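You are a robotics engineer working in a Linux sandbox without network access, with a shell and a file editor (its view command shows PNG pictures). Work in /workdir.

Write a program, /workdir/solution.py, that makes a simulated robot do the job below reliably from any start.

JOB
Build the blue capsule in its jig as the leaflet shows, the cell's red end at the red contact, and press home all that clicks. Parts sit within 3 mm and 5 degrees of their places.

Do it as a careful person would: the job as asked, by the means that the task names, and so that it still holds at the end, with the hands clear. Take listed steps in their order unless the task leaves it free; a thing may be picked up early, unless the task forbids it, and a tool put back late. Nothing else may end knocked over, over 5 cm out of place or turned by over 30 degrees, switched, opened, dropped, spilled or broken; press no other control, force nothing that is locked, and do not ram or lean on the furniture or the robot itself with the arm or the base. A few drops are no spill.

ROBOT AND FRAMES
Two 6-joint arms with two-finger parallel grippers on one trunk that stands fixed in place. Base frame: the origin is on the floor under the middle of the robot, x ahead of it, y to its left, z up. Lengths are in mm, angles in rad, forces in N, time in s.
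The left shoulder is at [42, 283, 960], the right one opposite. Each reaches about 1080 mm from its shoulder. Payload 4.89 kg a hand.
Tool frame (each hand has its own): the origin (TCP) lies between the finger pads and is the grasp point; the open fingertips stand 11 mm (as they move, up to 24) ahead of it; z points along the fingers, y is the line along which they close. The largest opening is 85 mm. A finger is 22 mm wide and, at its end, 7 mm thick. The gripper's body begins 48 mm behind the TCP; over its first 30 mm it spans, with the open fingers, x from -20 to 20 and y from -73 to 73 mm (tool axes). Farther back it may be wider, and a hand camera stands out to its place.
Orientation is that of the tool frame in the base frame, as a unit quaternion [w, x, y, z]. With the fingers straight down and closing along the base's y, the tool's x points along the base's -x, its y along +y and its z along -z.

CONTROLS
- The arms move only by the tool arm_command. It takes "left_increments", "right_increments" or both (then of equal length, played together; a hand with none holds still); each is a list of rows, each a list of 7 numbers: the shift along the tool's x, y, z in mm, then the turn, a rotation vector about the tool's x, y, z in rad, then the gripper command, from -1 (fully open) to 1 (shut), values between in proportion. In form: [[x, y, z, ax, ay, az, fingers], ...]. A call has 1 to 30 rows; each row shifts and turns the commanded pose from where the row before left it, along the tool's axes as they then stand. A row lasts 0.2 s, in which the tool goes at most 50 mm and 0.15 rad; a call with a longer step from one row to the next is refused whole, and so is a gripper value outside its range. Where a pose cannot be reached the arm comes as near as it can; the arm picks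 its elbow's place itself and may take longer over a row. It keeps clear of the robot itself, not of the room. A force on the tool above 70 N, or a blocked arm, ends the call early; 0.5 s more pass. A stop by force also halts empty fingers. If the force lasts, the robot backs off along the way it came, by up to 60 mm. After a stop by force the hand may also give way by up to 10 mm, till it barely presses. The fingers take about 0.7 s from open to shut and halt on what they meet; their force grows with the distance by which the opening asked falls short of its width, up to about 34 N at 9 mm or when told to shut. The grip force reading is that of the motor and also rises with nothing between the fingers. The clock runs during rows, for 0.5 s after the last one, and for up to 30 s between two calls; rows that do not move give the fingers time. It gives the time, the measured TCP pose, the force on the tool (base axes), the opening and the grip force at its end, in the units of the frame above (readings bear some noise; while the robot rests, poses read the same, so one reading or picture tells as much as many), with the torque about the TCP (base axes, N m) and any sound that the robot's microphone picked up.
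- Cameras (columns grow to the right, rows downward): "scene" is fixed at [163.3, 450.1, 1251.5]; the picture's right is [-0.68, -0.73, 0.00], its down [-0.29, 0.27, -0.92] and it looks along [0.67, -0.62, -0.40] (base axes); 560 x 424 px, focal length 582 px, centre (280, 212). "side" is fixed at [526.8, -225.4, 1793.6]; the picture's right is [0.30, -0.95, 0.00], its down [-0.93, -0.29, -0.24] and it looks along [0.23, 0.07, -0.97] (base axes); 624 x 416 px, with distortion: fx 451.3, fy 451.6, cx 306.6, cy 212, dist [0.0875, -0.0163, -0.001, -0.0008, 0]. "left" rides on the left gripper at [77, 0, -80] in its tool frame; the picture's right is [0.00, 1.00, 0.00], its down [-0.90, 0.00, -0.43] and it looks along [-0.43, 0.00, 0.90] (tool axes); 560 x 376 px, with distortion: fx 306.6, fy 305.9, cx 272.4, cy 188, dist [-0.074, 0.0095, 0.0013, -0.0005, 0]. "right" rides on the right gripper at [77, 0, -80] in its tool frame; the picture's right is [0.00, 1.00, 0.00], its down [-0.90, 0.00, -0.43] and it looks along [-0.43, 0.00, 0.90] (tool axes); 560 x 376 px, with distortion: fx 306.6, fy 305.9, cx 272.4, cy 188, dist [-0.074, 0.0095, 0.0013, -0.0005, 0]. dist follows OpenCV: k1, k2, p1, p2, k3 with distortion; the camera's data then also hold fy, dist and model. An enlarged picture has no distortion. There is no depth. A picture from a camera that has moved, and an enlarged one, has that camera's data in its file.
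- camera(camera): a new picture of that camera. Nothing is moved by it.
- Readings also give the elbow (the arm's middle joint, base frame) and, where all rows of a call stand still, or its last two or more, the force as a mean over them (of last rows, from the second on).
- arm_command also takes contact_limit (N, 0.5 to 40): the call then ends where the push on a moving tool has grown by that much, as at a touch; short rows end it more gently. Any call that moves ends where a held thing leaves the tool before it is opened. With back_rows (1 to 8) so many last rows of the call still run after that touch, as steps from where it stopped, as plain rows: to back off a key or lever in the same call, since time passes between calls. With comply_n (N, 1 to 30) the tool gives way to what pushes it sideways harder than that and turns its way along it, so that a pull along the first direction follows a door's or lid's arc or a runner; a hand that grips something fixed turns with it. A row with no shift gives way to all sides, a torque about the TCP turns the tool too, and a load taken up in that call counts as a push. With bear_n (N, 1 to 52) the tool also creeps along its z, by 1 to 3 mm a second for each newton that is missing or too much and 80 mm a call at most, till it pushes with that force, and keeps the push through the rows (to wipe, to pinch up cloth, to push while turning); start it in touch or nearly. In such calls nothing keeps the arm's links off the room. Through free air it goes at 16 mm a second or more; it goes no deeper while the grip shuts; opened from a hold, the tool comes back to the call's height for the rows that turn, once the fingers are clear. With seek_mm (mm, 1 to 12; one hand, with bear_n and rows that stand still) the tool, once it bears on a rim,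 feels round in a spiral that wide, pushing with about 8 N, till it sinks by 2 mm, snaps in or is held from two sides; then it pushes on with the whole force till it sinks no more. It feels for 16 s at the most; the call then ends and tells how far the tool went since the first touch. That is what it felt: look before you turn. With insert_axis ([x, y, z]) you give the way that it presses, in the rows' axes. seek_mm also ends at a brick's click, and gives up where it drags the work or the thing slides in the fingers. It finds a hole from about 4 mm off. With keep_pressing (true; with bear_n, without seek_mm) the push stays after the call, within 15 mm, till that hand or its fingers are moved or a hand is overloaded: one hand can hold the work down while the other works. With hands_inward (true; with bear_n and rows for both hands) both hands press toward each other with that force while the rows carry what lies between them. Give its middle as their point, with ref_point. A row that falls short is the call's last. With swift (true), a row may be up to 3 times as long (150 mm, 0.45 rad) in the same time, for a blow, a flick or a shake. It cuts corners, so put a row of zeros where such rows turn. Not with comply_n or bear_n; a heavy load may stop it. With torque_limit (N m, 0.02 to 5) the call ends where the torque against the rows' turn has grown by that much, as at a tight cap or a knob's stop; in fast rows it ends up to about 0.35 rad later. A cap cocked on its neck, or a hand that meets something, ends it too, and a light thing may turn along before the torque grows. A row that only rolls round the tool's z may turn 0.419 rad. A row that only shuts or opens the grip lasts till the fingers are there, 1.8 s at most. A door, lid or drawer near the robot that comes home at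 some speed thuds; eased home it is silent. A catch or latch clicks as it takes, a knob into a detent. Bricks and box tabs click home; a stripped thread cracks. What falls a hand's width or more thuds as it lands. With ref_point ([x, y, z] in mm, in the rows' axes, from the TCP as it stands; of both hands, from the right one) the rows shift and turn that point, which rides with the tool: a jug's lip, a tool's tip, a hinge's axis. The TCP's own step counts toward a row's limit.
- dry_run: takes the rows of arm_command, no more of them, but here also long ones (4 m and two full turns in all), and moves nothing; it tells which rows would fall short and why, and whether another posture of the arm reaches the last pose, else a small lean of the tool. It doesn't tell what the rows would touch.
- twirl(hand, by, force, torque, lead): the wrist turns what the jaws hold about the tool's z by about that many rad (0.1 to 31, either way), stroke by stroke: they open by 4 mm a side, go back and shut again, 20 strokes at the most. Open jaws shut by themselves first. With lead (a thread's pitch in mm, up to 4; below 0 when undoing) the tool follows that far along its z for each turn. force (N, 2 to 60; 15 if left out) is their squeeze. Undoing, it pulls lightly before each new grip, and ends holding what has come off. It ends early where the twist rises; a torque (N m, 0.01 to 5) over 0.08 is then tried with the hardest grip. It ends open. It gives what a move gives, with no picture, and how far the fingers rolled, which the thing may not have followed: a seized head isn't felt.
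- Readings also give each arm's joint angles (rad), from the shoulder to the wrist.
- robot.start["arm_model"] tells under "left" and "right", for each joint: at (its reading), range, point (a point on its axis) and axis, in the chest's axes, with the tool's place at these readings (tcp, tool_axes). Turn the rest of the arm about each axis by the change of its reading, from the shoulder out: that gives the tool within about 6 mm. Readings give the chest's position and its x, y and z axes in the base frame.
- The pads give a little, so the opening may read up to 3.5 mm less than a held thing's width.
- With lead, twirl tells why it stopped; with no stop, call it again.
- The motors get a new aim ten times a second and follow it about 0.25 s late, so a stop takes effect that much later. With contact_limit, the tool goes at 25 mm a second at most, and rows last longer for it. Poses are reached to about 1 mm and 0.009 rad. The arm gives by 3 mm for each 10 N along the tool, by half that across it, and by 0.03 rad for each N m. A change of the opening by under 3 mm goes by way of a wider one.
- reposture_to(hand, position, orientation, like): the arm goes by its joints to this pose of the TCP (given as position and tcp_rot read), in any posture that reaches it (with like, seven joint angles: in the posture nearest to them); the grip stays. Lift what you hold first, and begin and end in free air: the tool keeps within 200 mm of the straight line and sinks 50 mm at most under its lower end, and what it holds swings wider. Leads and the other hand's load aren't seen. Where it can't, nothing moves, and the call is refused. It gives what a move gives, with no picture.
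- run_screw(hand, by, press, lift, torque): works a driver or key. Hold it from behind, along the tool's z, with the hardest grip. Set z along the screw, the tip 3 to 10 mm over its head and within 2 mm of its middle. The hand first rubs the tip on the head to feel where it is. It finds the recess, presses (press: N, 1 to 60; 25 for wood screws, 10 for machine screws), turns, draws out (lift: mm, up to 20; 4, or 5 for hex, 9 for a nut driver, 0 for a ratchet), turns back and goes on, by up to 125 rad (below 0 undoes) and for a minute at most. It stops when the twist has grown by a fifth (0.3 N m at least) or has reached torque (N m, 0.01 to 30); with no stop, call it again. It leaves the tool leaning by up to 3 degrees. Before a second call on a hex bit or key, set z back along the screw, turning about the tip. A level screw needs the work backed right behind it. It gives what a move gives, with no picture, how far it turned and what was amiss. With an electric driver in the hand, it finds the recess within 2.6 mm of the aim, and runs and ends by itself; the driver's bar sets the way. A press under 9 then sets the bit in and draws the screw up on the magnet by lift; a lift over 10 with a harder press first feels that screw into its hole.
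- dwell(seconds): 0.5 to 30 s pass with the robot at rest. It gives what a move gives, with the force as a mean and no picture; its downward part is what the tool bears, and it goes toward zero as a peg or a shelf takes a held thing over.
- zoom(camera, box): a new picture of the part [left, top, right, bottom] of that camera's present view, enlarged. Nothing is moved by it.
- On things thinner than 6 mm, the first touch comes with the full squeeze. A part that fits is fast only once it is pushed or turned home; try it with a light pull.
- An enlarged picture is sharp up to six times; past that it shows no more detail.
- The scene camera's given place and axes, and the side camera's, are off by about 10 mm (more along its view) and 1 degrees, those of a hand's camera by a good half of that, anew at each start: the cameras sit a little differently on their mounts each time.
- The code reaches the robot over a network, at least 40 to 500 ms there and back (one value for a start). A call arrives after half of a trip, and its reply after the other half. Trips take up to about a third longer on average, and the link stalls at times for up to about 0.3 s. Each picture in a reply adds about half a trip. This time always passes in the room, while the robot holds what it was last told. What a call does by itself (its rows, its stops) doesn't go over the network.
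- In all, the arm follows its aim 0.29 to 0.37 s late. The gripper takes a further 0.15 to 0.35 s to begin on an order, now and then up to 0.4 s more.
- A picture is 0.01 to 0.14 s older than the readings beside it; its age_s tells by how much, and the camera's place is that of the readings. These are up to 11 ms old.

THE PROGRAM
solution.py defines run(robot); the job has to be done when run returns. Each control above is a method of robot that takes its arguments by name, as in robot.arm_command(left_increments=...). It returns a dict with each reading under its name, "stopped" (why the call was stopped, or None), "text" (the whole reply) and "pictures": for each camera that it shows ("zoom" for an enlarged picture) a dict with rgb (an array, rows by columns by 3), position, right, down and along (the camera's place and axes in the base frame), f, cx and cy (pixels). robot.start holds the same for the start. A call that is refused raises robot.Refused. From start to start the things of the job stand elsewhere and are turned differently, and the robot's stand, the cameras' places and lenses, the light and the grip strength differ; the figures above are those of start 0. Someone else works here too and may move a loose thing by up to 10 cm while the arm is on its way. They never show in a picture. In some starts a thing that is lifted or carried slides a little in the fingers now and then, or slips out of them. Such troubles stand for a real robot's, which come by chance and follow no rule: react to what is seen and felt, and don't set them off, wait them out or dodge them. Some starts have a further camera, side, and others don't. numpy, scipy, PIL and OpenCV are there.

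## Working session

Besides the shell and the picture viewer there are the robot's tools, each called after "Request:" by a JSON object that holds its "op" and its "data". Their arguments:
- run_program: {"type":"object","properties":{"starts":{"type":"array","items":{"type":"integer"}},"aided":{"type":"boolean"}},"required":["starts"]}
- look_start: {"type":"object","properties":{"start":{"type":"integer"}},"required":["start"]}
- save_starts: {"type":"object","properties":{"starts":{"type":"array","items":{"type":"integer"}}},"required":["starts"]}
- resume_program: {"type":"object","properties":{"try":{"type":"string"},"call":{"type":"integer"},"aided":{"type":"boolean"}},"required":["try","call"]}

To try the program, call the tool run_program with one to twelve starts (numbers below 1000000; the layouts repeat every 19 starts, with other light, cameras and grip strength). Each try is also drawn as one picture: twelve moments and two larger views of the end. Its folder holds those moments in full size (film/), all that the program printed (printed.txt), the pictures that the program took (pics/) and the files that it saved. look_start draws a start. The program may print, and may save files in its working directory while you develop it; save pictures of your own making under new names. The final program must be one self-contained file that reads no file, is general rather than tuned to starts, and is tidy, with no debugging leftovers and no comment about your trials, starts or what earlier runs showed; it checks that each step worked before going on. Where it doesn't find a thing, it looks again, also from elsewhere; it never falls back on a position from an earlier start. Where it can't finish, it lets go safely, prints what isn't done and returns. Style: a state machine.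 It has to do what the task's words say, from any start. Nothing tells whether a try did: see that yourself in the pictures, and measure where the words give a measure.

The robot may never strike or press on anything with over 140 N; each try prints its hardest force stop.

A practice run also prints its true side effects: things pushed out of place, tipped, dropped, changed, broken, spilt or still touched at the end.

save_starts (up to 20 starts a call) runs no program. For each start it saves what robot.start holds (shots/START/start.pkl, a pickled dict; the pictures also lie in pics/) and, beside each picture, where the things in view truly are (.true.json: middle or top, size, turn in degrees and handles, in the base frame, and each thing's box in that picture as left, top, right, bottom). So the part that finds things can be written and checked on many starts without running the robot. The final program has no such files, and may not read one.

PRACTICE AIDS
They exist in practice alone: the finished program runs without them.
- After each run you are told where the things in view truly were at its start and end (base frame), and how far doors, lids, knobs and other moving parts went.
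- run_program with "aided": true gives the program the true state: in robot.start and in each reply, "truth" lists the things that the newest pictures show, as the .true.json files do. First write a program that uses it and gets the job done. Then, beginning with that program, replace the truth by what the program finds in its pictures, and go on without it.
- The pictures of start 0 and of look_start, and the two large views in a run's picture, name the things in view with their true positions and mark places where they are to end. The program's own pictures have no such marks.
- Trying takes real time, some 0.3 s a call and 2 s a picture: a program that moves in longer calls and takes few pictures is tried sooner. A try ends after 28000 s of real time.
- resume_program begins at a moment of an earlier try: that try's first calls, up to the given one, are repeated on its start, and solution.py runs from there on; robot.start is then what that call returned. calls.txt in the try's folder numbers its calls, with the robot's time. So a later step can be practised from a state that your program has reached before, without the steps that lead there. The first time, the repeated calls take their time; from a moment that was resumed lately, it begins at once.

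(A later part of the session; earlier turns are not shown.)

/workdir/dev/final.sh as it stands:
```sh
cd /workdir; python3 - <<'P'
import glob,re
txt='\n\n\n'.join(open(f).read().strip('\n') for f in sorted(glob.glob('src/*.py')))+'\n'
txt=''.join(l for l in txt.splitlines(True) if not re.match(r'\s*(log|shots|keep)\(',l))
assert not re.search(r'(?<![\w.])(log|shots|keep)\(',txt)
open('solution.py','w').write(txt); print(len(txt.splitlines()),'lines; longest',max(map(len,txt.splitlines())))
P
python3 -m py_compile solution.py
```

```bash
cd /workdir; cat src/70_job.py src/65_handling.py
```

```text
# ----------------------------------------------------------------------------- the job

MOST_TROUBLES, MOST_SEARCHES, MOST_FERRIES = 10, 8, 8  # in one step
MOST_STATES = 500  # in the whole job
HOVER_HEIGHT = 20.0
UNPRESSED_HEIGHT = 4.8  # how high above its seat a part may stand that only lacks its click
ANY_YAW, CROSSWISE = around(16), around(16)[3:6]
ON_SIDE = spin(direction(around(4)) * np.pi / 2)
NUDGES = np.r_[np.zeros((1, 3)), 0.9 * direction(around(4)), 1.5 * direction(around(4) + np.pi / 4)]


class Job:
    """The state machine. Each state is a method that gives the state to go on with."""

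    def __init__(self, robot):
        self.bench = Bench()
        self.mishaps = Trouble, robot.Refused, ValueError, IndexError, cv2.error  # the last three: unusable pictures
        self.hands = self.right, self.left = [Fitter(robot, name, self.bench) for name in ("right", "left")]
        self.right.other, self.left.other = self.left, self.right
        self.overviews = {}
        self.shell = None
        self.scans = 0
        self.done = [None] * len(STEPS)  # for each step, the part that it has put in its place
        self.part = self.plan = self.hand = None
        self.begin_step()

    def begin_step(self):
        self.troubles = self.searches = self.ferries = 0
        self.clicked = self.dropped = False
        self.misses = []  # places where the part was expected but not found

    def look_round(self):
        """Finds the table's colour, the leaflet and, roughly, the lower shell in its jig."""
        bench = self.bench
        middle = np.r_[WORK_AREA.mean(0), bench.level] + 55
        for hand in self.hands:
            hand.park()
        for hand in self.hands[::-1]:
            hand.other.park()
            views = self.overviews[hand] = []
            for eye in np.array([[470, -330, 1200], [470, -130, 1200]]) * hand.mirror:
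                camera = pose(eye, axes_from(Z, middle - eye) @ CAMERA_AIMS[0])
                hand.travel(camera @ inverse(CAMERA_MOUNT), FULL_OPENING)
                views.append(hand.look(middle, 620))
            hand.camera.table_colour = table_colour(views, bench.level)
            for view in views:
                view.gauge_exposure()
        self.place_leaflet()
        bench.screen(views, middle, np.inf)
        shells = [recognise(LOWER_SHELL, views, view.on_level(pixel, bench.level + 25), 30, -np.inf)
                  for view in views for pixel in blobs(view, "blue", 4000, 30000, bench.level)]
        for shell in shells:
            shell.grade = min(shell.grade, fitted(JIG, views, shell.at).grade + 0.25)
        if not shells or best_of(shells).grade < 0.35:
            raise Trouble("the jig is not in sight")
        self.shell = Thing(LOWER_SHELL, best_of(shells).at)
        return self.calibrate

    def place_leaflet(self):
        points = np.concatenate([stereo_points(*views) for views in self.overviews.values()])
        self.bench.leaflet = leaflet_shape(points, self.bench.level)

    def calibrate(self):
        """Fits each camera's seat on its hand, and the shell's pose, to views from all round."""
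        bench, shell = self.bench, self.shell
        for hand in self.hands:
            bench.things = [shell, Thing(JIG, shell.at)]
            hand.other.park()
            views, readings = [], []
            for roll, distance in ((0, 210), (1.2, 300), (2.4, 220), (2.4, 400), (0, 280), (-1.2, 220),
                                   (-2.4, 300), (-2.4, 200), (0, 380)):
                hand.go_and_see(shell.middle, [distance, distance + 90], lambda tools, sights: (
                    np.abs(hand.angles(tools)[3] - roll) + sameness(sights, views, shell.middle)))
                views.append(hand.look(shell.middle, 190))
                readings.append(hand.at)
            cameras = [hand.camera]
            at, _ = refine(SHELL_HULL, views, shell.at, (28, 22, 17, 13, 10, 7, 5, 3), cameras=cameras)
            at = best_of(fitted(LOWER_SHELL, views, at @ half_turn, (3, 2, 1, 0.7), cameras=cameras)
                         for half_turn in spin(around(2)[:, None] * Z)).at
            at, support = refine(LOWER_SHELL.shape, views, at, (2, 1, 0.7, 0.5, 0.3, 0.3), cameras=cameras)
            if support < 0.55:
                hand.camera.error = pose()
                raise Trouble(f"the {hand.name} camera could not be calibrated")
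            if hand is self.right:
                shell.at = pose(at[:3, 3], swing(at[:3, 2], Z) @ at[:3, :3])
                bench.level = at[2, 3] + JIG.shape.corners[:, 2].min()
            hand.camera.offset += shell.middle - apply(at, LOWER_SHELL.shape.middle)
            hand.match_readings(views, readings)
            log('  calibrated', support, hand.bias - hand.camera.offset, hand.camera.offset, hand.camera.error[:3, 3], np.mean([v.tool[:3,3]-a[:3,3] for v,a in zip(views,readings)],0))
        self.place_leaflet()
        return self.survey

    def panoramas(self, area, lanes):
        """Views from above of overlapping strips of an area, one along each lane; from other places each time."""
        views = []
        for y in lanes:
            strip = np.c_[area[:, 0], np.clip([y - 225, y + 225], *area[:, 1])]
            middle = np.r_[strip.mean(0), self.bench.level + 10]
            hand = self.nearest_hand(middle)
            hand.other.park()
            wanted = direction(2.4 * self.scans, 0.4 * (self.scans > 0))
            hand.go_and_see(middle, [470, 410], lambda tools, sights: (
                2 * angle_between(sights, wanted) - np.abs(tools[:, 0, 1])
                + 3 * sameness(sights, views, middle, 0.4)), CAMERA_AIMS[:1])
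            views.append(Panorama(hand, strip, self.bench.level))
        self.scans += 1
        keep('pan', self, views)
        return views

    def nearest_hand(self, place):
        return min(self.hands, key=lambda hand: length(place - hand.base))

    def survey(self):
        """Finds the loose parts and the blocks all over the table."""
        bench = self.bench
        views = self.panoramas(WORK_AREA, np.linspace(WORK_AREA[1, 1] - 100, WORK_AREA[0, 1] + 100, 6))
        bench.things = bench.things[:2] + self.built
        self.take_stock(views)
        bench.extend_table()
        bench.unseen = 42.0
        return self.next_step

    def take_stock(self, views):
        """Adds to the known things those that are lacking and that the views show."""
        kinds = BLOCKS[::-1] + sorted(PARTS, key=lambda kind: -kind.shape.radius)
        for _ in range(3):
            forgotten = []
            for kind in kinds:
                wanted = (max(sum(step.kind is kind for step in STEPS), 1)
                          - sum(thing.kind is kind for thing in self.bench.things))
                barred = self.misses if kind is self.step.kind and self.searches % 3 else []
                for thing in sightings(self.bench, views, kind, wanted, barred) if wanted > 0 else []:
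                    self.bench.things.append(thing)
                    forgotten += self.forget_mistaken(thing)
            kinds = forgotten
        log('  stock', '; '.join(f'{t.kind.name} {t.middle.round()} {t.grade:.2f}' for t in self.bench.things[2:] if t not in self.built))

    def forget_mistaken(self, thing):
        """Forgets the loose parts that were thought to lie where this thing is. Gives their kinds."""
        mistaken = [other for other in self.bench.things if other is not thing and other.kind in PARTS
                    and other not in self.built and thing.kind in PARTS and overlap(thing, other)]
        self.bench.things = [other for other in self.bench.things if other not in mistaken]
        log('    forgot', [(t.kind.name, t.middle, t.grade) for t in mistaken], 'for', thing.kind.name, thing.middle, thing.grade) if mistaken else None
        return [other.kind for other in mistaken]

    @property
    def built(self):
        return [part for part in self.done if part]

    @property
    def step(self):
        return STEPS[self.done.index(None)]

    @property
    def base(self):
        return next(thing for thing in [self.shell] + self.built if thing.kind is self.step.base)

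    @property
    def seat(self):
        return self.base.at @ self.step.seat

    def seated(self, at, height=2.0):
        """Whether the part, at this pose, is in its seat or no higher than this above it."""
        kind = self.step.kind
        shift, twist = kind.offset(at, kind.nearest(self.seat, at, by_sight=True))
        tilt = angle_between(at[:3, 2], kind.nearest(self.seat, at)[:3, 2])
        return length(shift[:2]) < 2.2 and -2 < shift[2] < height and tilt < 0.05 + 0.02 * height and twist < 0.3

    def next_step(self):
        if all(self.done):
            return self.finish
        loose = [thing for thing in self.bench.things if thing.kind is self.step.kind and thing not in self.built]
        if not loose:
            return self.search
        self.part = min(loose, key=lambda thing: thing.middle @ self.base.at[:3, 0])
        return self.locate

    def search(self):
        """Looks for a missing part: round where it should have been, all over the table, and in the shell."""
        self.searches += 1
        if self.searches > MOST_SEARCHES:
            return self.give_up
        if not self.misses or self.searches % 2 == 0:
            return self.survey
        if self.searches % 4 == 3 and self.dropped:
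            return self.search_shell
        middle = np.clip(self.misses[-1][:2], WORK_AREA[0] + 170, WORK_AREA[1] - 170)
        self.take_stock(self.panoramas(middle + [[-190], [190]], middle[[1, 1]]))
        return self.next_step

    def search_shell(self):
        places = apply(self.shell.at, np.array([[x, 0, RIM_Z] for x in (-60, 0, 60)]))
        self.part = best_of(self.close_look(place, 35) for place in places)
        self.bench.things.append(self.part)
        return self.locate

    def over_shell(self, place, margin):
        return (np.abs(apply(inverse(self.shell.at), place)) < SHELL_HULL.corners.max(0) + margin)[:2].all()

    def sunk_share(self, thing):
        """How much of the upper shell, or of what goes into it, would lie where there is no room for it."""
        if UPPER_SHELL not in (self.step.kind, self.step.base) or self.seated(thing.at, UNPRESSED_HEIGHT):
            return 0
        points = apply(thing.at, thing.kind.shape.probes)
        return np.mean(points[:, 2] < self.bench.terrain(but=[self.part, self.bench.leaflet]).heights(points, 0) - 2)

    def close_look(self, place, doubt):
        """The best fit of the step's part within about doubt mm of a place."""
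        bench, kind = self.bench, self.step.kind
        hand = self.hand = self.nearest_hand(place)
        hand.other.park()
        radius = kind.shape.radius + doubt
        views = bench.screen(hand.inspect(place, radius), place, radius, but=[self.part])
        for view in views:
            view.lights = SHADY if self.over_shell(place, doubt) else PLAIN
        seen = recognise(kind, views, place, doubt, bench.level, bench.terrain(but=[self.part]), self.sunk_share)
        log('  located', kind.name, pstr(seen.at), seen.grade, 'moved', seen.middle - place)
        shots('loc', views, [(kind.shape, seen.at)]); keep('loc', self, views)
        return seen

    def locate(self, doubt=14):
        """Sees how the part lies. The longer it has been sought, the poorer a likeness will do."""
        part, step = self.part, self.step
        seen = self.close_look(part.middle, doubt)
        enough = 0.58 - self.searches * (0.06 if self.over_shell(seen.middle, 5) else 0.025)
        if seen.grade < 0.35 or seen.grade < enough and not self.seated(seen.at):
            self.bench.things.remove(part)
            self.misses.append(part.middle)
            return self.search
        part.at, part.grade = seen.at, seen.grade
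        self.forget_mistaken(part)
        if step.press_points and not self.clicked and self.seated(part.at, UNPRESSED_HEIGHT):
            return self.press_home
        return self.tick_off if self.seated(part.at) else self.choose_grasp

    def choose_grasp(self):
        """Plans to fit the part at once, or first to put it down where and how it is easier to take."""
        part, kind = self.part, self.part.kind
        tilt = kind.tilt(part.at)
        if self.ferries > MOST_FERRIES or kind is UPPER_SHELL and tilt > 2:  # it has no side to be turned over on
            return self.give_up
        plan = functools.partial(plan_carry, self.hands, self.bench.terrain(but=[part]))
        starts, seats = part.at @ kind.symmetries, shifted(self.seat, -Z) @ kind.symmetries

        def ferry(starts, ways_up, grasps, gaps=(0,), yaws=ANY_YAW):
            """Where the fingers would meet the table first, the part is let go with one of these gaps under it."""
            for goals in self.resting_places(ways_up, yaws):
                plans = [plan(starts, shifted(goals, gap * Z), grasps) for gap in gaps]
                best = plans[np.argmin([each.cost + 0.4 * gap for each, gap in zip(plans, gaps)])]
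                if best.hand:
                    return best
            return NO_PLAN

        self.plan = plan(starts, seats, kind.grasps)._replace(goal=None)
        at_best = plan(next(self.resting_places(kind.rest), starts), seats, kind.grasps)
        if self.plan.cost >= at_best.cost + 2 + 3 * self.ferries:
            upright = ferry(starts, kind.rest, kind.grasps)
            self.plan = upright if upright.cost < self.plan.cost + 1 else self.plan
        if not self.plan.hand and 1.1 < tilt < 2 and kind in (BEEPER, BUNG):
            self.plan = ferry(starts, kind.rest, kind.grasps, (2, 4, 6))
        if not self.plan.hand and tilt > 2:
            self.plan = ferry(starts, ON_SIDE @ kind.rest, kind.grasps + kind.odd_grasps, (0, 5, 10, 15))
        if not self.plan.hand:
            self.plan = ferry(starts[:1], pose(axes=part.at[:3, :3]), list(kind.rough_grasps(part.at)), yaws=CROSSWISE)
        if not self.plan.hand:
            return self.draw_near
        log('  plan', self.plan.cost, 'best', at_best.cost, self.plan.hand.name, 'w', self.plan.width, 'tilt', np.degrees(angle_between(self.plan.pick[:3,2],-Z)), 'tip', apply(inverse(part.at)@self.plan.pick, Z*tip_length(self.plan.width)), '' if self.plan.goal is None else 'FERRY '+pstr(self.plan.goal))
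        return self.pick

    def resting_places(self, ways_up, yaws=ANY_YAW):
        """Where the part may be put down; elsewhere once that has been done a few times."""
        first = self.ferries // 3 % 3
        return itertools.islice(resting_places(self.bench, self.hands, self.part, ways_up, yaws), first, first + 3)

    def draw_near(self):
        """Slides a part that can't be gripped where it lies."""
        hand = self.nearest_hand(self.part.middle)
        hand.other.park()
        self.ferries += 1
        hand.rake(self.part)
        return self.look_again

    def pick(self):
        """Goes over the part, makes sure that it is still there, and takes it."""
< truncated lines 285-425 >
...)), step=2)
        raise Trouble(f"the {step.kind.name} does not enter its guides")

    def plug(self):
        """Works a module's legs into their socket without drawing back, which would lift the board."""
        hand, step = self.hand, self.step
        goal = self.descend((step.depth + 2.7) * Z)
        hand.lower(goal, step.touch, 0.8)
        for _ in range(3):
            if not hand.clicked and hand.load_at[2, 3] > goal[2, 3] + step.depth - 1.8:
                hand.seek(12, 3)
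        if hand.load_at[2, 3] > goal[2, 3] + step.depth - 1.5:
            raise Trouble(f"the {step.kind.name} does not enter its socket")
        return self.push_home

    def push_home(self):
        """Pushes the part down, harder by degrees, till it sits and has clicked if it should."""
        hand, step = self.hand, self.step
        goal = step.kind.nearest(self.seat, hand.load_at)
        height = hand.load_at[2, 3] - goal[2, 3]
        for force in (step.touch, 0.6 * step.force, step.force):
            if height > 0.9 or step.press_points and not hand.clicked:
                height = hand.lower(goal, force, 1 + height / 25)
        if height > (2.5 if step.press_points else 1.5):
            raise Trouble(f"the {step.kind.name} sticks {height:.0f} mm above its seat")
        self.clicked = hand.clicked
        hand.release()
        if step.press_points and not self.clicked:
            return self.press_home
        return self.tick_off if self.clicked and self.seated(self.part.at) else self.check

    def press_home(self):
        part = self.part
        for along in self.step.press_points:
            point = part.middle + along * self.shell.at[:3, 0]
            point[2] = self.bench.terrain().heights(point, 4)
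            self.hand.press(point, self.step.force + 6)
        self.clicked = True
        return self.check

    def check(self):
        """Sees from both cameras whether the part sits in its seat."""
        part, radius = self.part, self.part.kind.shape.radius
        views = [hand.look(part.middle, 1.6 * radius + 45, SHADY) for hand in self.hands if hand.faces(part.middle)]
        self.bench.screen(views, part.middle, radius, but=[part])
        seen = fitted(part.kind, views, part.at, (3, 2, 1.2, 0.7, 0.4))
        log('  seated?', seen.grade, part.kind.offset(seen.at, self.seat), self.seated(seen.at))
        shots('seat', views, [(part.kind.shape, seen.at)]); keep('seat', self, views)
        if seen.grade < 0.3 or not self.seated(seen.at):
            raise Trouble(f"the {part.kind.name} is not seen in its seat")
        part.at = seen.at
        return self.tick_off

    def tick_off(self):
        self.part.at, self.part.grade = self.seat, 1.0
        self.done[self.done.index(None)] = self.part
        self.begin_step()
        return self.next_step

    def recover(self):
        """Gets the hands clear after a trouble, and takes up the step from what is then the case."""
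        for hand in self.hands:
            hand.back_off()
            if hand.load and not hand.holds():
                part, hand.load.at, hand.load = hand.load, hand.load_at, None
                part.at = shifted(part.at, (self.bench.terrain().heights(part.middle, 0) + 8 - part.middle[2]) * Z)
                self.bench.things.append(part)
                self.dropped = True
                return self.look_again if part.kind is self.step.kind else self.next_step
            if hand.load:
                due = hand.load.kind is self.step.kind and self.plan.goal is None
                return self.begin_fitting if due and self.troubles % 3 else self.put_aside
        return self.next_step

    def look_again(self):
        """Looks for a part that has fallen or slid, round where it should have come to rest."""
        return self.locate(doubt=35)

    def give_up(self):
        """Says what is left to do, and puts down what is still in a hand."""
        print("Not done:", ", ".join(step.kind.name for step, part in zip(STEPS, self.done) if not part))
        for hand in self.hands:
            with contextlib.suppress(*self.mishaps):
                hand.back_off()
                if hand.holds():
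                    self.put_aside()
                    self.set_down()
        return self.finish

    def finish(self):
        for hand in self.hands:
            try:
                hand.park()
            except self.mishaps as trouble:
                print(f"finish: {trouble}")

    def advance(self, state):
        """Carries out a state. Gives the next one, also after a trouble."""
        try:
            return state()
        except self.mishaps as trouble:
            print(f"{state.__name__}: {trouble}")
            log('TROUBLE', trouble if isinstance(trouble, Trouble) else traceback.format_exc())
        self.troubles += 1
        if self.troubles > MOST_TROUBLES:
            return self.give_up
        return self.look_round if state in (self.look_round, self.calibrate) else self.recover


def run(robot):
    job = Job(robot)
    state, count = job.look_round, 0
    while state:
        count += 1
        state = job.advance(job.give_up if count == MOST_STATES else state)
# ------------------------------------------------------------------------ handling parts

def poking(points, axes):
    """Tool poses with these axes at which the shut fingertips stand 3 mm over these points."""
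    tools = pose(points - axes[..., 2] * tip_length(0), axes)
    return shifted(tools, (points[..., 2] + 3 - apply(tools, fingertip_points(0, 30))[..., 2].min(1))[:, None] * Z)


class Fitter(Hand):
    """A hand that takes, fits and presses parts."""

    @property
    def load_at(self):
        return self.at @ self.load.at

    def holds(self):
        return self.load is not None and self.opening > max(self.load_width - 5, 2)

    def fly(self, poses, opening=None):
        super().fly(poses, opening)
        if self.load and not self.holds():
            raise Trouble(f"the {self.load.kind.name} slipped out of the fingers")

    def tool_for(self, at):
        """The tool pose that puts the load at this pose."""
        return at @ inverse(self.load.at)

    def inspect(self, place, radius):
        """Close views of a place from several sides."""
        views, distance = [], max(190, 2.3 * radius)
        for slant in (0.95, 0.6, 0.35):
            self.go_and_see(place, [distance, distance + 70, distance + 160], lambda tools, sights: (
                np.abs(angle_between(sights, Z) - slant) + sameness(sights, views, place)))
            views.append(self.look(place, 2 * radius + 12))
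        return views

    def clear_of(self, thing, tool):
        """The shift that takes the fingers from a grasp to just above the thing."""
        way = way_out(tool)
        rise = (apply(thing.at, thing.kind.shape.corners)[:, 2].max()
                - apply(tool, fingertip_points(30, 30))[:, 2].min())
        return way * (rise + 12) / way[2]

    def take(self, thing, plan):
        """From above a thing, goes down, grips it and lifts it."""
        above = self.aim.copy()
        if not self.approach(plan.pick[:3, 3], 5):
            self.move(above, step=10)
            raise Trouble(f"the fingers met something beside the {thing.kind.name}")
        self.set_fingers(0)
        if not plan.width - plan.slack < self.opening < plan.width + 2:
            self.set_fingers(plan.width + PICK_PLAY)
            self.move(above, step=10)
            raise Trouble(f"the grip on the {thing.kind.name} failed")
        self.load, self.load_width = thing, min(plan.width, round(self.opening) + 2.0)
        self.bench.things.remove(thing)
        thing.at = inverse(self.at) @ thing.at
        thing.at[1, 3] -= apply(thing.at, np.array(thing.kind.hold.centre))[1]
        self.move(shifted(self.aim, 15 * Z), step=5)

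    def gauge_load(self, views):
        """Fits the load's pose in the fingers to these views; it may have slid or turned there."""
        kind, expected = self.load.kind, self.load_at

        def judged(thing):
            """Whatever else it does, a held part stays midway between the pads."""
            held = inverse(self.at) @ kind.nearest(thing.at, expected, by_sight=True)
            astray = abs(apply(held, np.array(kind.hold.centre))[1]) + 15 * abs(held[1, 2] - self.load.at[1, 2])
            return Thing(kind, held, thing.grade - 0.1 * max(astray - 2, 0))

        seen = judged(fitted(kind, views, expected, (3, 2, 1.2, 0.7, 0.4)))
        if seen.grade < SURE_GRADE:
            other = judged(recognise(kind, views, apply(expected, kind.shape.middle), 10, -np.inf))
            log('      searched', other.grade, kind.offset(other.at, self.load.at))
            seen = other if other.grade > seen.grade + 0.05 else seen
        log('    in hand', seen.grade, kind.offset(seen.at, self.load.at))
        if seen.grade < 0.3:
            raise Trouble(f"the {kind.name} is not seen between the fingers")
        self.load.at = seen.at

    def handiest(self, goals):
        """Of these poses for the load, that which the hand takes most easily; None if it can't."""
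        tools, width = self.tool_for(goals), self.load_width
        costs = stance_costs(self, tools, (width, width + RELEASE_PLAY), self.bench.terrain(), gap=0)
        costs += 0.3 * length(np.transpose(self.angles(tools)[1:]) - self.angles(self.aim)[1:])
        return goals[costs.argmin()] if np.isfinite(costs.min()) else None

    def back_off(self):
        """Goes straight up out of whatever is near. A load that is held fast down there is let go."""
        self.set_fingers(self.asked_opening)
        lack = min(FLYING_HEIGHT - self.headroom(self.aim, [self.opening]), 80)
        if lack > 2 and self.feel(lack * Z, 14, step=5) and self.holds():
            self.release()

    def creep(self, height, force):
        """Lets the load sink to a height by steps that never push harder than this. Tells whether it did."""
        for _ in range(16):
            push = max(self.force[2], 0)
            if self.load_at[2, 3] < height or push > 0.85 * force or not self.holds():
                break
            self.follow([shifted(self.aim, -min((force - push) / STIFFNESS, 1.5) * Z)] * 3)
            log('      creep', self.load_at[:3,3]-height*Z, self.force)
        return self.load_at[2, 3] < height

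    def seek(self, force, radius):
        """Bears down on the load and feels round with it till it sinks."""
        self.follow([self.aim] * 3, bear_n=force, seek_mm=radius, insert_axis=[*map(float, -self.aim[2, :3])])
        log('    seek', self.load_at[:3,3], self.force)

    def lower(self, goal, limit, step=2.0):
        """Lowers the load till it bears with this force. Gives its height above the goal."""
        self.feel((goal[2, 3] - self.load_at[2, 3] - 2 - 0.4 * limit) * Z, limit, step)
        log('    lower', limit, self.load_at[:3,3]-goal[:3,3], 'F', self.force)
        return self.load_at[2, 3] - goal[2, 3]

    def release(self, play=RELEASE_PLAY):
        """Lets go of the load and draws the fingers off it."""
        thing, self.load.at = self.load, self.load_at
        self.load = None
        self.bench.things.append(thing)
        self.set_fingers(self.load_width + play)
        self.move(shifted(self.aim, self.clear_of(thing, self.aim)), step=6)

    def press(self, point, force):
        """Presses straight down on a point with the shut fingertips."""
        yaw, azimuth, slant = grid(around(12), around(8), [0, 0.2, 0.4, 0.6])
        tools = poking(point, axes_from(direction(yaw), -direction(azimuth, slant)))
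        costs = stance_costs(self, tools, [0], self.bench.terrain()) + 2 * slant
        costs += 0.1 * np.abs(self.angles(tools)[3] - self.angles(self.aim)[3])
        if not np.isfinite(costs.min()):
            raise Trouble(f"the {self.name} hand can't get at the place to press")
        above = tools[costs.argmin()]
        self.travel(above, 0)
        self.feel(-(8 + 0.4 * force) * Z, force, step=1.5)
        log('    press', force, apply(self.at, fingertip_points(0, 30))[:, 2].min()-point[2], 'F', self.force)
        self.move(shifted(above, 10 * Z), step=6)

    def rake(self, thing):
        """Slides a thing along a clear way, best toward the robot, with the shut fingertips behind it."""
        bench, shape, outward = self.bench, thing.kind.shape, azimuth_of(thing.middle - self.base)
        heading, gap, side = grid(np.linspace(-1.5, 1.5, 9), np.arange(6, 40, 4), np.linspace(-0.6, 0.6, 5))
        ways, spread = -direction(outward + heading), apply(thing.at, shape.probes[::3])
        aims = (thing.middle - 0.3 * (thing.middle[2] - thing.lowest) * Z
                + shape.radius * side[:, None] * np.cross(Z, ways))
        in_line = np.abs(np.cross(ways[:, None], spread - aims[:, None])[..., 2]) < 8
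        behind = np.where(in_line, dot(aims[:, None] - spread, ways[:, None]), 0).max(1) + gap
        veer, slant = grid([-1.4, -0.7, 0, 0.7, 1.4], [0.4, 0.6, 0.8])
        leans = axes_from(direction(outward + np.pi / 2), np.r_[[-Z], direction(outward + veer, np.pi - slant)])
        line, lean, roll = grid(np.arange(len(aims)), np.arange(len(leans)), np.linspace(-2.8, 2.8, 5))
        tools = poking((aims - behind[:, None] * ways)[line], leans[lean] @ turn(roll[:, None] * Z))
        heading, gap, side, ways = heading[line], gap[line], side[line], ways[line]
        costs = stance_costs(self, tools, [0], bench.terrain()) + 0.05 * gap + 7 * side ** 2
        free = np.lexsort((costs, heading)).reshape(9, -1)[:, :300].ravel()  # the cheapest for each heading
        terrain, strokes, free = bench.terrain(but=[thing]), np.zeros(len(tools)), free[np.isfinite(costs[free])]
        spread = spread[terrain.heights(spread, 8) < thing.lowest + 4]
        for stroke in range(10, 81, 10):
            shifts = stroke * ways[free]
            free = free[np.isfinite(stance_costs(self, shifted(tools[free], shifts), [0], terrain))
                        & (terrain.heights(spread + shifts[:, None], 8) < thing.lowest + 4).all(1)
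                        & bench.bears(thing.middle + shifts)]
            strokes[free] = stroke
        costs += np.where(strokes >= 30, -(1 + 4 * np.cos(heading)) * strokes / 80, np.inf)
        if not np.isfinite(costs.min()):
            bench.things.remove(thing)
            raise Trouble(f"there is no way to take the {thing.kind.name}")
        tool, way, stroke, side = (each[costs.argmin()] for each in (tools, ways, strokes, side))
        log('  rake', costs.min(), way, stroke, gap[costs.argmin()], lean[costs.argmin()], roll[costs.argmin()], side)
        self.travel(shifted(tool, 30 * Z), 0)
        if self.approach(tool[:3, 3], 4):
            self.feel(stroke * way, 6, step=5)
            thing.at = shifted(thing.at, way * max(way @ (self.at - tool)[:3, 3] - 8, 0) / (1 + 3 * side ** 2))
        self.move(shifted(self.aim, 30 * Z - 5 * way), step=6)
```

```bash
cd /workdir; echo == 214; sed -n 1,62p runs/037_start214/log.txt | cut -c1-200; for s in 221 222 223 224; do echo "=== $s"; grep -E 'DROP|SPIN|TROUBLE|located|rake|draw_near|plan|END' runs/037_start$s/log.txt | tail -22 | cut -c1-170; done
```

```text
== 214
[0] STATE look_round 0 cpu 1 clock 0.00
[11] STATE calibrate 0 cpu 3 clock 20.50
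[29]   calibrated 0.72 [-0.31 -0.66 -0.03] [-0.09  0.01  0.  ] [ 1.05 -5.51  5.64] [-0.3  -0.63 -0.13]
[48]   calibrated 0.70 [-0.41  0.58 -0.21] [-0.25 -0.99  0.45] [4.56 4.29 4.88] [-0.25  0.43 -0.55]
[48] STATE survey 0 cpu 9 clock 102.20
[100]   stock kitting block [909.  76. 749.] 0.94; kitting block [ 828. -423.  749.] 0.91; upper shell [1065. -417.  751.] 0.98; logger board [ 893. -563.  747.] 0.83; cell [765. -80. 749.] 0.82; rubb
[100] STATE next_step 0 cpu 30 clock 143.70
[100] STATE locate 0 cpu 30 clock 143.70
[106]   located cell [797.5 -83.  748.6] yaw 84.2 tilt 89.8 0.86 moved [ 0.1  -0.34 -0.47]
[106] STATE choose_grasp 0 cpu 30 clock 173.70
[106]   plan 6.29 best 5.26 right w 17.90 tilt 6.84 tip [-3.86  1.04 32.4 ] 
[106] STATE pick 0 cpu 31 clock 173.70
[109]   hover support 0.94
[114]   took 17.50 17.90
[114] STATE begin_fitting 0 cpu 31 clock 193.20
[114] STATE carry 0 cpu 31 clock 193.20
[116] DROP cell 32 36 [ 0.64 56.64 52.63]
[117] TROUBLE test drop
[117] STATE recover 0 cpu 31 clock 203.80
[119] STATE look_again 0 cpu 31 clock 206.50
[125]   located cell [ 881.5 -145.8  784.5] yaw 54.1 tilt 113.4 0.63 moved [-8.19  2.18 12.75]
[125] STATE choose_grasp 0 cpu 32 clock 215.20
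[125]   plan 4.67 best 5.26 right w 39.00 tilt 0.00 tip [ 5.57 -6.61 25.05] FERRY [785.2 -55.8 773.7] yaw 166.6 tilt 113.4
[125] STATE pick 0 cpu 33 clock 215.20
[127]   hover support 0.74
[132]   took 24.70 39.00
[132] STATE set_down 0 cpu 33 clock 229.70
[133] TROUBLE the cell slipped out of the fingers
[133] STATE recover 0 cpu 34 clock 234.70
[135] STATE look_again 0 cpu 34 clock 238.00
[141]   located cell [716.5 -66.4 749.1] yaw -68.7 tilt 90.0 0.88 moved [-54.14 -22.31   1.16]
[141] STATE choose_grasp 0 cpu 34 clock 246.80
[141]   plan 5.32 best 5.26 right w 17.90 tilt 5.02 tip [ 2.92  5.05 32.4 ] 
[141] STATE pick 0 cpu 34 clock 246.80
[143]   hover support 0.92
[148]   took 17.30 17.90
[148] STATE begin_fitting 0 cpu 34 clock 261.50
[148] STATE carry 0 cpu 34 clock 261.50
[150] STATE align 0 cpu 35 clock 271.30
[152]     in hand 0.74 (([-0.33, -0.43, -0.2 ]), (0.005090267305900153))
[153] STATE insert 0 cpu 35 clock 273.70
[156]    reply {'contact_limit': 4} stopped in row 2 (right hand)
[156] TROUBLE the cell met something over its seat
[156] STATE recover 0 cpu 35 clock 278.10
[158] STATE put_aside 0 cpu 35 clock 281.60
[158] STATE set_down 0 cpu 35 clock 281.60
[161]    reply {'contact_limit': 3} stopped in row 10 (right hand)
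[161]     lower 3 [0.86 0.73 0.24] F [-0.3 -0.4  0.4]
[163] STATE locate 0 cpu 35 clock 296.50
[169]   located cell [787.6   0.8 749. ] yaw 22.2 tilt 89.9 0.81 moved [-0.82  0.14 -0.26]
[169] STATE choose_grasp 0 cpu 36 clock 305.10
[169]   plan 5.34 best 5.26 right w 17.90 tilt 2.31 tip [ 2.92 -5.05 32.4 ] 
[169] STATE pick 0 cpu 36 clock 305.10
[171]   hover support 0.92
[176]   took 18.10 17.90
[176] STATE begin_fitting 0 cpu 36 clock 317.40
[176] STATE carry 0 cpu 36 clock 317.40
[178] STATE align 0 cpu 36 clock 326.00
[180]     in hand 0.73 (([-0.38, -0.09,  0.23]), (0.004826051102289518))
[181] STATE insert 0 cpu 37 clock 328.50
[184]    reply {'contact_limit': 4} stopped in row 2 (right hand)
[184] TROUBLE the cell met something over its seat
=== 221
[345]   plan 2.67 best 2.63 right w 17.40 tilt 11.15 tip [-23.08  -0.     7.5 ] 
[375]   located beeper module [ 967.4 -321.5  739.7] yaw -33.8 tilt 0.2 0.91 moved [ 0.71  0.49 -0.72]
[375]   plan 4.60 best 3.84 right w 13.94 tilt 0.17 tip [-2.9  -0.78  8.9 ] 
[383] DROP beeper module 12 19 [-17.28 151.5   60.96]
[384] TROUBLE test drop
[392]   located beeper module [810.6  26.9 746.1] yaw 1.0 tilt 85.5 0.00 moved [-28.31  34.52  -1.01]
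[412]   located beeper module [879.9 179.1 751.4] yaw 105.9 tilt 84.7 0.63 moved [  2.67   9.   -10.27]
[412] STATE draw_near 6 cpu 59 clock 700.30
[412] TROUBLE there is no way to take the beeper module
[467]   located beeper module [1012.3  -57.   746.5] yaw -29.0 tilt 89.9 0.80 moved [0.91 0.28 0.16]
[467] STATE draw_near 6 cpu 71 clock 754.00
[467]   rake 0.11 [-0.08 -1.   -0.  ] 80.00 18 9 2.80 0.00
[479]   located beeper module [1006.7  -39.5  745.6] yaw -23.2 tilt 85.3 0.00 moved [-0.22 89.39 -0.28]
[485]   located beeper module [879.3 -44.8 822.2] yaw 20.2 tilt 133.4 0.00 moved [23.9  35.02 43.14]
[491]   located beeper module [ 846.1 -176.7  774.4] yaw -25.3 tilt 41.6 0.00 moved [ -5.04 -30.28   6.58]
[497]   located beeper module [ 861.6 -171.   796.4] yaw -104.6 tilt 137.5 0.00 moved [ 2.08 30.32 16.95]
[503]   located beeper module [874.3 -68.1 830.5] yaw -22.2 tilt 42.7 -0.62 moved [ -5.89 -12.39  19.46]
[560]   located beeper module [1015.8  -62.   746.5] yaw 168.4 tilt 89.7 0.86 moved [-0.1   0.01  1.17]
[560] STATE draw_near 6 cpu 86 clock 874.90
[560]   rake 0.10 [-0.08 -1.   -0.  ] 80.00 18 9 2.80 0.00
[573]   located beeper module [1008.5  -60.9  746.2] yaw -84.8 tilt 92.8 0.00 moved [ 4.67 65.74 -0.74]
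[583] END 6
=== 222
[249] STATE draw_near 0 cpu 61 clock 474.90
[249]   rake 4.02 [-0.42  0.91 -0.  ] 50.00 6 9 2.80 0.60
[262]   located cell [1055.5   -3.1  748.8] yaw 6.7 tilt 90.2 0.82 moved [  8.51 -17.84   0.11]
[262] STATE draw_near 0 cpu 64 clock 513.20
[262]   rake 4.02 [-0.42  0.91 -0.  ] 50.00 6 9 2.80 0.60
[275]   located cell [1055.5   -2.9  748.6] yaw 6.6 tilt 90.2 0.82 moved [  8.54 -18.23  -0.2 ]
[275] STATE draw_near 0 cpu 66 clock 551.80
[275]   rake 4.02 [-0.42  0.91 -0.  ] 50.00 6 9 2.80 0.60
[288]   located cell [1055.3   -2.9  748.6] yaw 6.6 tilt 90.2 0.83 moved [  8.47 -18.27   0.03]
[288] STATE draw_near 0 cpu 69 clock 590.60
[288]   rake 4.02 [-0.42  0.91 -0.  ] 50.00 6 9 2.80 0.60
[301]   located cell [1055.6   -3.   748.6] yaw 6.5 tilt 90.1 0.82 moved [  8.72 -18.35   0.01]
[301] STATE draw_near 0 cpu 71 clock 629.30
[301]   rake 4.02 [-0.42  0.91 -0.  ] 50.00 6 9 2.80 0.60
[314]   located cell [1055.3   -3.   748.9] yaw 6.5 tilt 90.2 0.82 moved [  8.3  -18.22   0.28]
[314] STATE draw_near 0 cpu 73 clock 667.50
[314]   rake 4.01 [-0.42  0.91 -0.  ] 50.00 6 9 2.80 0.60
[327]   located cell [1055.4   -3.1  748.7] yaw 6.7 tilt 90.1 0.83 moved [  8.72 -18.38  -0.18]
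[327] STATE draw_near 0 cpu 75 clock 706.30
[327]   rake 4.02 [-0.42  0.91 -0.  ] 50.00 6 9 2.80 0.60
[340]   located cell [1055.5   -2.9  748.6] yaw 6.6 tilt 90.2 0.83 moved [  8.72 -18.22  -0.08]
[343] END 0
=== 223
[472]   located logger board [ 651.1 -109.9  740.1] yaw -177.1 tilt 0.1 0.80 moved [ 0.26  0.16 -0.76]
[472]   plan 2.63 best 2.63 right w 17.40 tilt 11.26 tip [-23.08   0.     7.5 ] 
[480] DROP logger board 8 14 [-15.59  17.25  62.51]
[481] TROUBLE test drop
[488]   located logger board [750.1 -77.2 756.8] yaw 46.5 tilt 50.1 0.22 moved [-45.31   4.53   2.24]
[508]   located logger board [731.5 -86.7 745.6] yaw -144.0 tilt 7.6 0.67 moved [-0.09  0.02 -0.57]
[508]   plan 2.72 best 2.63 right w 17.40 tilt 7.55 tip [-20.06  -0.     8.6 ] 
[538]   located beeper module [ 839.  -276.7  739.8] yaw 21.4 tilt 0.1 0.91 moved [ 0.13  0.28 -0.11]
[538]   plan 4.06 best 4.07 right w 13.94 tilt 0.09 tip [ 2.9  -0.78  8.9 ] 
[546] DROP beeper module 5 17 [-1.79 -4.02 59.87]
[547] TROUBLE test drop
[554]   located beeper module [ 806.9 -125.7  770.6] yaw -176.2 tilt 4.9 0.52 moved [  2.34 -21.95 -12.71]
[574]   located beeper module [ 685.2 -259.5  743.7] yaw -3.2 tilt 74.5 0.00 moved [ 2.93 -2.17 -9.24]
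[630]   located beeper module [ 694.2 -294.1  743.9] yaw 63.4 tilt 11.4 0.00 moved [ 1.56  1.17 -3.72]
[636]   located beeper module [736.5 -31.7 757.6] yaw 39.9 tilt 143.0 0.00 moved [-67.31   0.62 -22.72]
[642]   located beeper module [856.  -94.  788.6] yaw -85.3 tilt 68.9 0.00 moved [41.73  1.65 17.4 ]
[648]   located beeper module [ 824.2 -173.2  753.2] yaw 167.1 tilt 7.1 0.49 moved [ 18.21 -16.94 -13.11]
[654]   located beeper module [ 824.1 -172.6  753.2] yaw -20.9 tilt 7.1 0.54 moved [-0.06  0.16  0.04]
[654] STATE draw_near 6 cpu 115 clock 914.40
[654] TROUBLE there is no way to take the beeper module
[714]   located beeper module [566.9  49.3 755.7] yaw -159.4 tilt 115.6 0.00 moved [-12.43   1.76   2.75]
[725] END 6
=== 224
[107]   located cell [ 816.5 -112.8  749.3] yaw 52.8 tilt 89.8 0.82 moved [-0.1   0.16 -0.2 ]
[107]   plan 5.80 best 4.89 right w 17.90 tilt 6.39 tip [-5.63  1.51 29.4 ] 
[137]   located sensor [ 712.  -273.5  740.5] yaw 35.0 tilt 0.2 0.84 moved [0.1  0.5  0.62]
[137]   plan 2.13 best 2.14 right w 21.90 tilt 0.24 tip [-0.  0. 21.] 
[145] DROP sensor 3 9 [  1.29 -28.24  56.34]
[146] TROUBLE test drop
[153]   located sensor [ 807.2 -225.1  763.1] yaw 15.3 tilt 104.8 0.00 moved [ 0.59 31.47 -0.25]
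[226]   located sensor [ 749.2 -193.7  764.2] yaw -11.0 tilt 52.4 0.00 moved [-55.91 -22.36   0.54]
[232]   located sensor [ 745.6 -241.1  769.2] yaw -4.4 tilt 14.2 0.00 moved [-63.97   7.4   11.66]
[238]   located sensor [ 794.9 -387.1  791.9] yaw -4.8 tilt 97.0 0.00 moved [-13.31 -65.71  15.77]
[244]   located sensor [ 765.  -216.8  755.3] yaw -23.9 tilt 9.1 0.00 moved [12.25 -7.29 -2.52]
[311] END 1
```

```bash
cd /workdir; sed -n 283,428p src/70_job.py; bash dev/final.sh; grep -n "log(\|shots(\|keep(" solution.py; python -m pyflakes solution.py 2>&1 | head; wc -l solution.py; ps aux | grep spin_guard | head -2
```

```text
    def pick(self):
        """Goes over the part, makes sure that it is still there, and takes it."""
        part, plan = self.part, self.plan
        hand = self.hand = plan.hand
        hand.other.park()
        hand.travel(shifted(plan.pick, hand.clear_of(part, plan.pick)), plan.width + PICK_PLAY)
        radius = part.kind.shape.radius
        view, = self.bench.screen([hand.look(part.middle, 2 * radius + 25, SHADY)], part.middle, radius, [part])
        support = anchor(view, part.kind.shape, part.at)
        log('  hover support', support)
        if support < 0.35:
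            raise Trouble(f"the {part.kind.name} is no longer where it was")
        hand.take(part, plan)
        log('  took', hand.opening, plan.width)
        if plan.goal is not None:
            return self.set_down
        return self.begin_fitting

    def begin_fitting(self):
        return self.find_legs if self.part.kind is BEEPER else self.carry

    def set_down(self):
        hand, goal = self.hand, self.plan.goal
        hand.other.park()
        hand.travel(hand.tool_for(shifted(goal, 12 * Z)))
        self.ferries += 1
        hand.lower(goal, 3, 1.5)
        hand.release(PICK_PLAY)
        return self.locate if self.part.kind is self.step.kind else self.next_step

    def put_aside(self):
        """Puts down a part that can't be fitted as it is held."""
        hand, kind = self.hand, self.part.kind
        for ways_up in (kind.rest, ON_SIDE @ kind.rest, pose(axes=hand.load_at[:3, :3])):
            for goals in self.resting_places(ways_up):
                goal = hand.handiest(goals)
                if goal is not None:
                    self.plan = self.plan._replace(goal=goal)
                    return self.set_down
        raise Trouble(f"there is no place to put down the {kind.name}")

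    def find_legs(self):
        """The beeper's legs hide under it, so it is turned round before the other camera."""
        hand, shape = self.hand, BEEPER.shape
        place = self.shell.middle - [40, np.copysign(170, self.shell.middle[1]), 0]  # beside the jig, far from the edge
        rolls = np.clip(hand.angles(hand.aim)[3], -1, 1) + np.array([-0.8, 0, 0.8])
        tools = hand.compose(place, *np.broadcast_arrays(-0.2, 0.9, rolls))
        spins, brightness = spin(around(120)[:, None] * Z / 2), []
        for tool in shifted(tools, (FLYING_HEIGHT - hand.headroom(tools, [hand.opening]).min()) * Z):
            hand.travel(tool)
            middle = apply(hand.load_at, shape.middle)
            if not brightness or not hand.other.faces(middle):
                hand.other.go_and_see(middle, [230, 300, 380], lambda tools, sights: (
                    3 * np.abs(angle_between(sights, hand.load_at[:3, 2]) - 2.2)))
            views = [each.look(middle, 45) for each in (hand, hand.other)]
            hand.gauge_load(views)
            anchor(views[1], shape, hand.load_at)
            roots = views[1].pixels(apply(hand.load_at @ spins, LEG_ROOTS))
            brightness.append(views[1].tones(views[1].colours(roots))[..., 0].mean(1))
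            log('    legs', ndimage.gaussian_filter1d(brightness[-1], 4, mode="wrap").argmax()*1.5, brightness[-1][::6].round(1)); keep('legs', self, views)
        brightness = ndimage.gaussian_filter1d(np.mean(brightness, 0), 4, mode="wrap")
        log('    legs', brightness.argmax()*1.5, np.ptp(brightness)); shots('legs', views, [(BEEPER.shape, hand.load_at @ spins[brightness.argmax()])])
        if np.ptp(brightness) < 0.3:
            raise Trouble("the beeper's legs are not in sight")
        hand.load.at = hand.load.at @ spins[brightness.argmax()]
        return self.carry

    def hover(self):
        """The tool pose that holds the part a little above its seat, turned the handiest way."""
        hand, kind = self.hand, self.part.kind
        goal = hand.handiest(np.r_[[kind.nearest(self.seat, hand.load_at)], self.seat @ kind.symmetries])
        return None if goal is None else hand.tool_for(shifted(goal, (self.step.depth + HOVER_HEIGHT) * Z))

    def carry(self):
        """Brings the part over its seat, and the other hand's camera beside it."""
        hand, shape, hover = self.hand, self.part.kind.shape, self.hover()
        if hover is None:
            return self.put_aside
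        hand.other.park()
        hand.travel(hover)
        distance, askew = max(210, 2.4 * shape.radius), 0.7 if shape.radius > 30 else 0.15
        hand.other.go_and_see(
            apply(hand.load_at, shape.middle) - 8 * Z, [distance, distance + 70, distance + 160],
            lambda tools, sights: (2 * np.abs(angle_between(sights, Z) - 1.1)
                                   + 3 * (np.abs(sights @ hand.at[:3, 1]) - askew) ** 2))
        return self.align

    def align(self):
        """Measures with both cameras how the part is held against its base, and sets it right."""
        hand, base, shape = self.hand, self.base, self.part.kind.shape
        for _ in range(3):
            middle = apply(hand.load_at, shape.middle)
            views = [each.look(middle - 10 * Z, 1.6 * shape.radius + 55, SHADY) for each in (hand, hand.other)]
            keep('hand', self, views)
            for view in self.bench.screen(views, middle, 60, but=[base]):
                view.screens = np.r_[view.screens, apply(hand.load_at, shape.triangles)]
            if base.kind is BOARD:
                self.gauge_board(views)
            for view in views:
                anchor(view, base.kind.shape, base.at)
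            hand.gauge_load(self.bench.screen(views, middle, shape.radius))
            shots('hand', views, [(shape, hand.load_at), (base.kind.shape, base.at)])
            if self.part.kind is BEEPER and legs_astray(views[1], hand.load_at):
                raise Trouble("the beeper module has turned in the fingers")
            hover = self.hover()
            if hover is None:
                return self.put_aside
            change = inverse(hand.aim) @ hover
            shift, twist = length(change[:3, 3]), length(rotvec(change[:3, :3]))
            if twist > 0.2:
                return self.carry
            hand.move(hover, step=10)
            if shift < 3 and twist < 0.06:
                return self.plug if base.kind is BOARD else self.insert
        raise Trouble(f"the {self.part.kind.name} does not lie still in the fingers")

    def gauge_board(self, views):
        """The board has some play on its pegs. If it has left them, its step is to be done again."""
        board = self.base
        at, support = refine(BOARD.shape, views, board.at, (1.5, 1, 0.7, 0.4), (0.5, 0.5, 0.1, 0.002, 0.002, 0.02))
        log('    board', support, BOARD.offset(at, board.at))
        if support < 0.45:
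            self.done[self.done.index(board)] = None
            raise Trouble("the logger board is not seen on its pegs")
        board.at = at

    def descend(self, shift):
        """Lowers the part to this far from its seat. Gives its pose in the seat."""
        hand = self.hand
        goal = self.part.kind.nearest(self.seat, hand.load_at)
        hand.clicked = False
        if not hand.approach(hand.tool_for(goal)[:3, 3] + shift, 4):
            raise Trouble(f"the {self.part.kind.name} met something over its seat")
        return goal

    def insert(self):
        """Feels the part into its guides with a light touch, a little to one side if it misses them."""
        hand, step = self.hand, self.step
        for nudge in NUDGES:
            goal = self.descend(nudge + (step.depth + 1.5) * Z)
            if hand.creep(goal[2, 3] + step.depth - 1.8, step.touch):
                return self.push_home
            hand.move(hand.tool_for(shifted(goal, (step.depth + 7) * Z)), step=2)
        raise Trouble(f"the {step.kind.name} does not enter its guides")

    def plug(self):
2406 lines; longest 120
563:                 + 4 * np.log(widths / widths.min()))
701:        logs = np.log((colours / np.float32(self.exposure * self.camera.table_colour) + 0.08) / 1.08)
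1365:        costs = (wish(tools, sights) + 2 * np.abs(np.log(distance / distances[0])) + 0.15 * travel
python3.13: No module named pyflakes
2406 solution.py
agent    30203  0.0  0.0   4320  2648 ?        S    09:39   0:00 grep spin_guard
```

```bash
cd /workdir; cp solution.py dev/clean_v3.py; rm -rf dev/src_v3; cp -r src dev/src_v3; grep -n "while " solution.py
```

```text
1647:    while True:
1690:    while np.isfinite(costs.min()):
2404:    while state:
```

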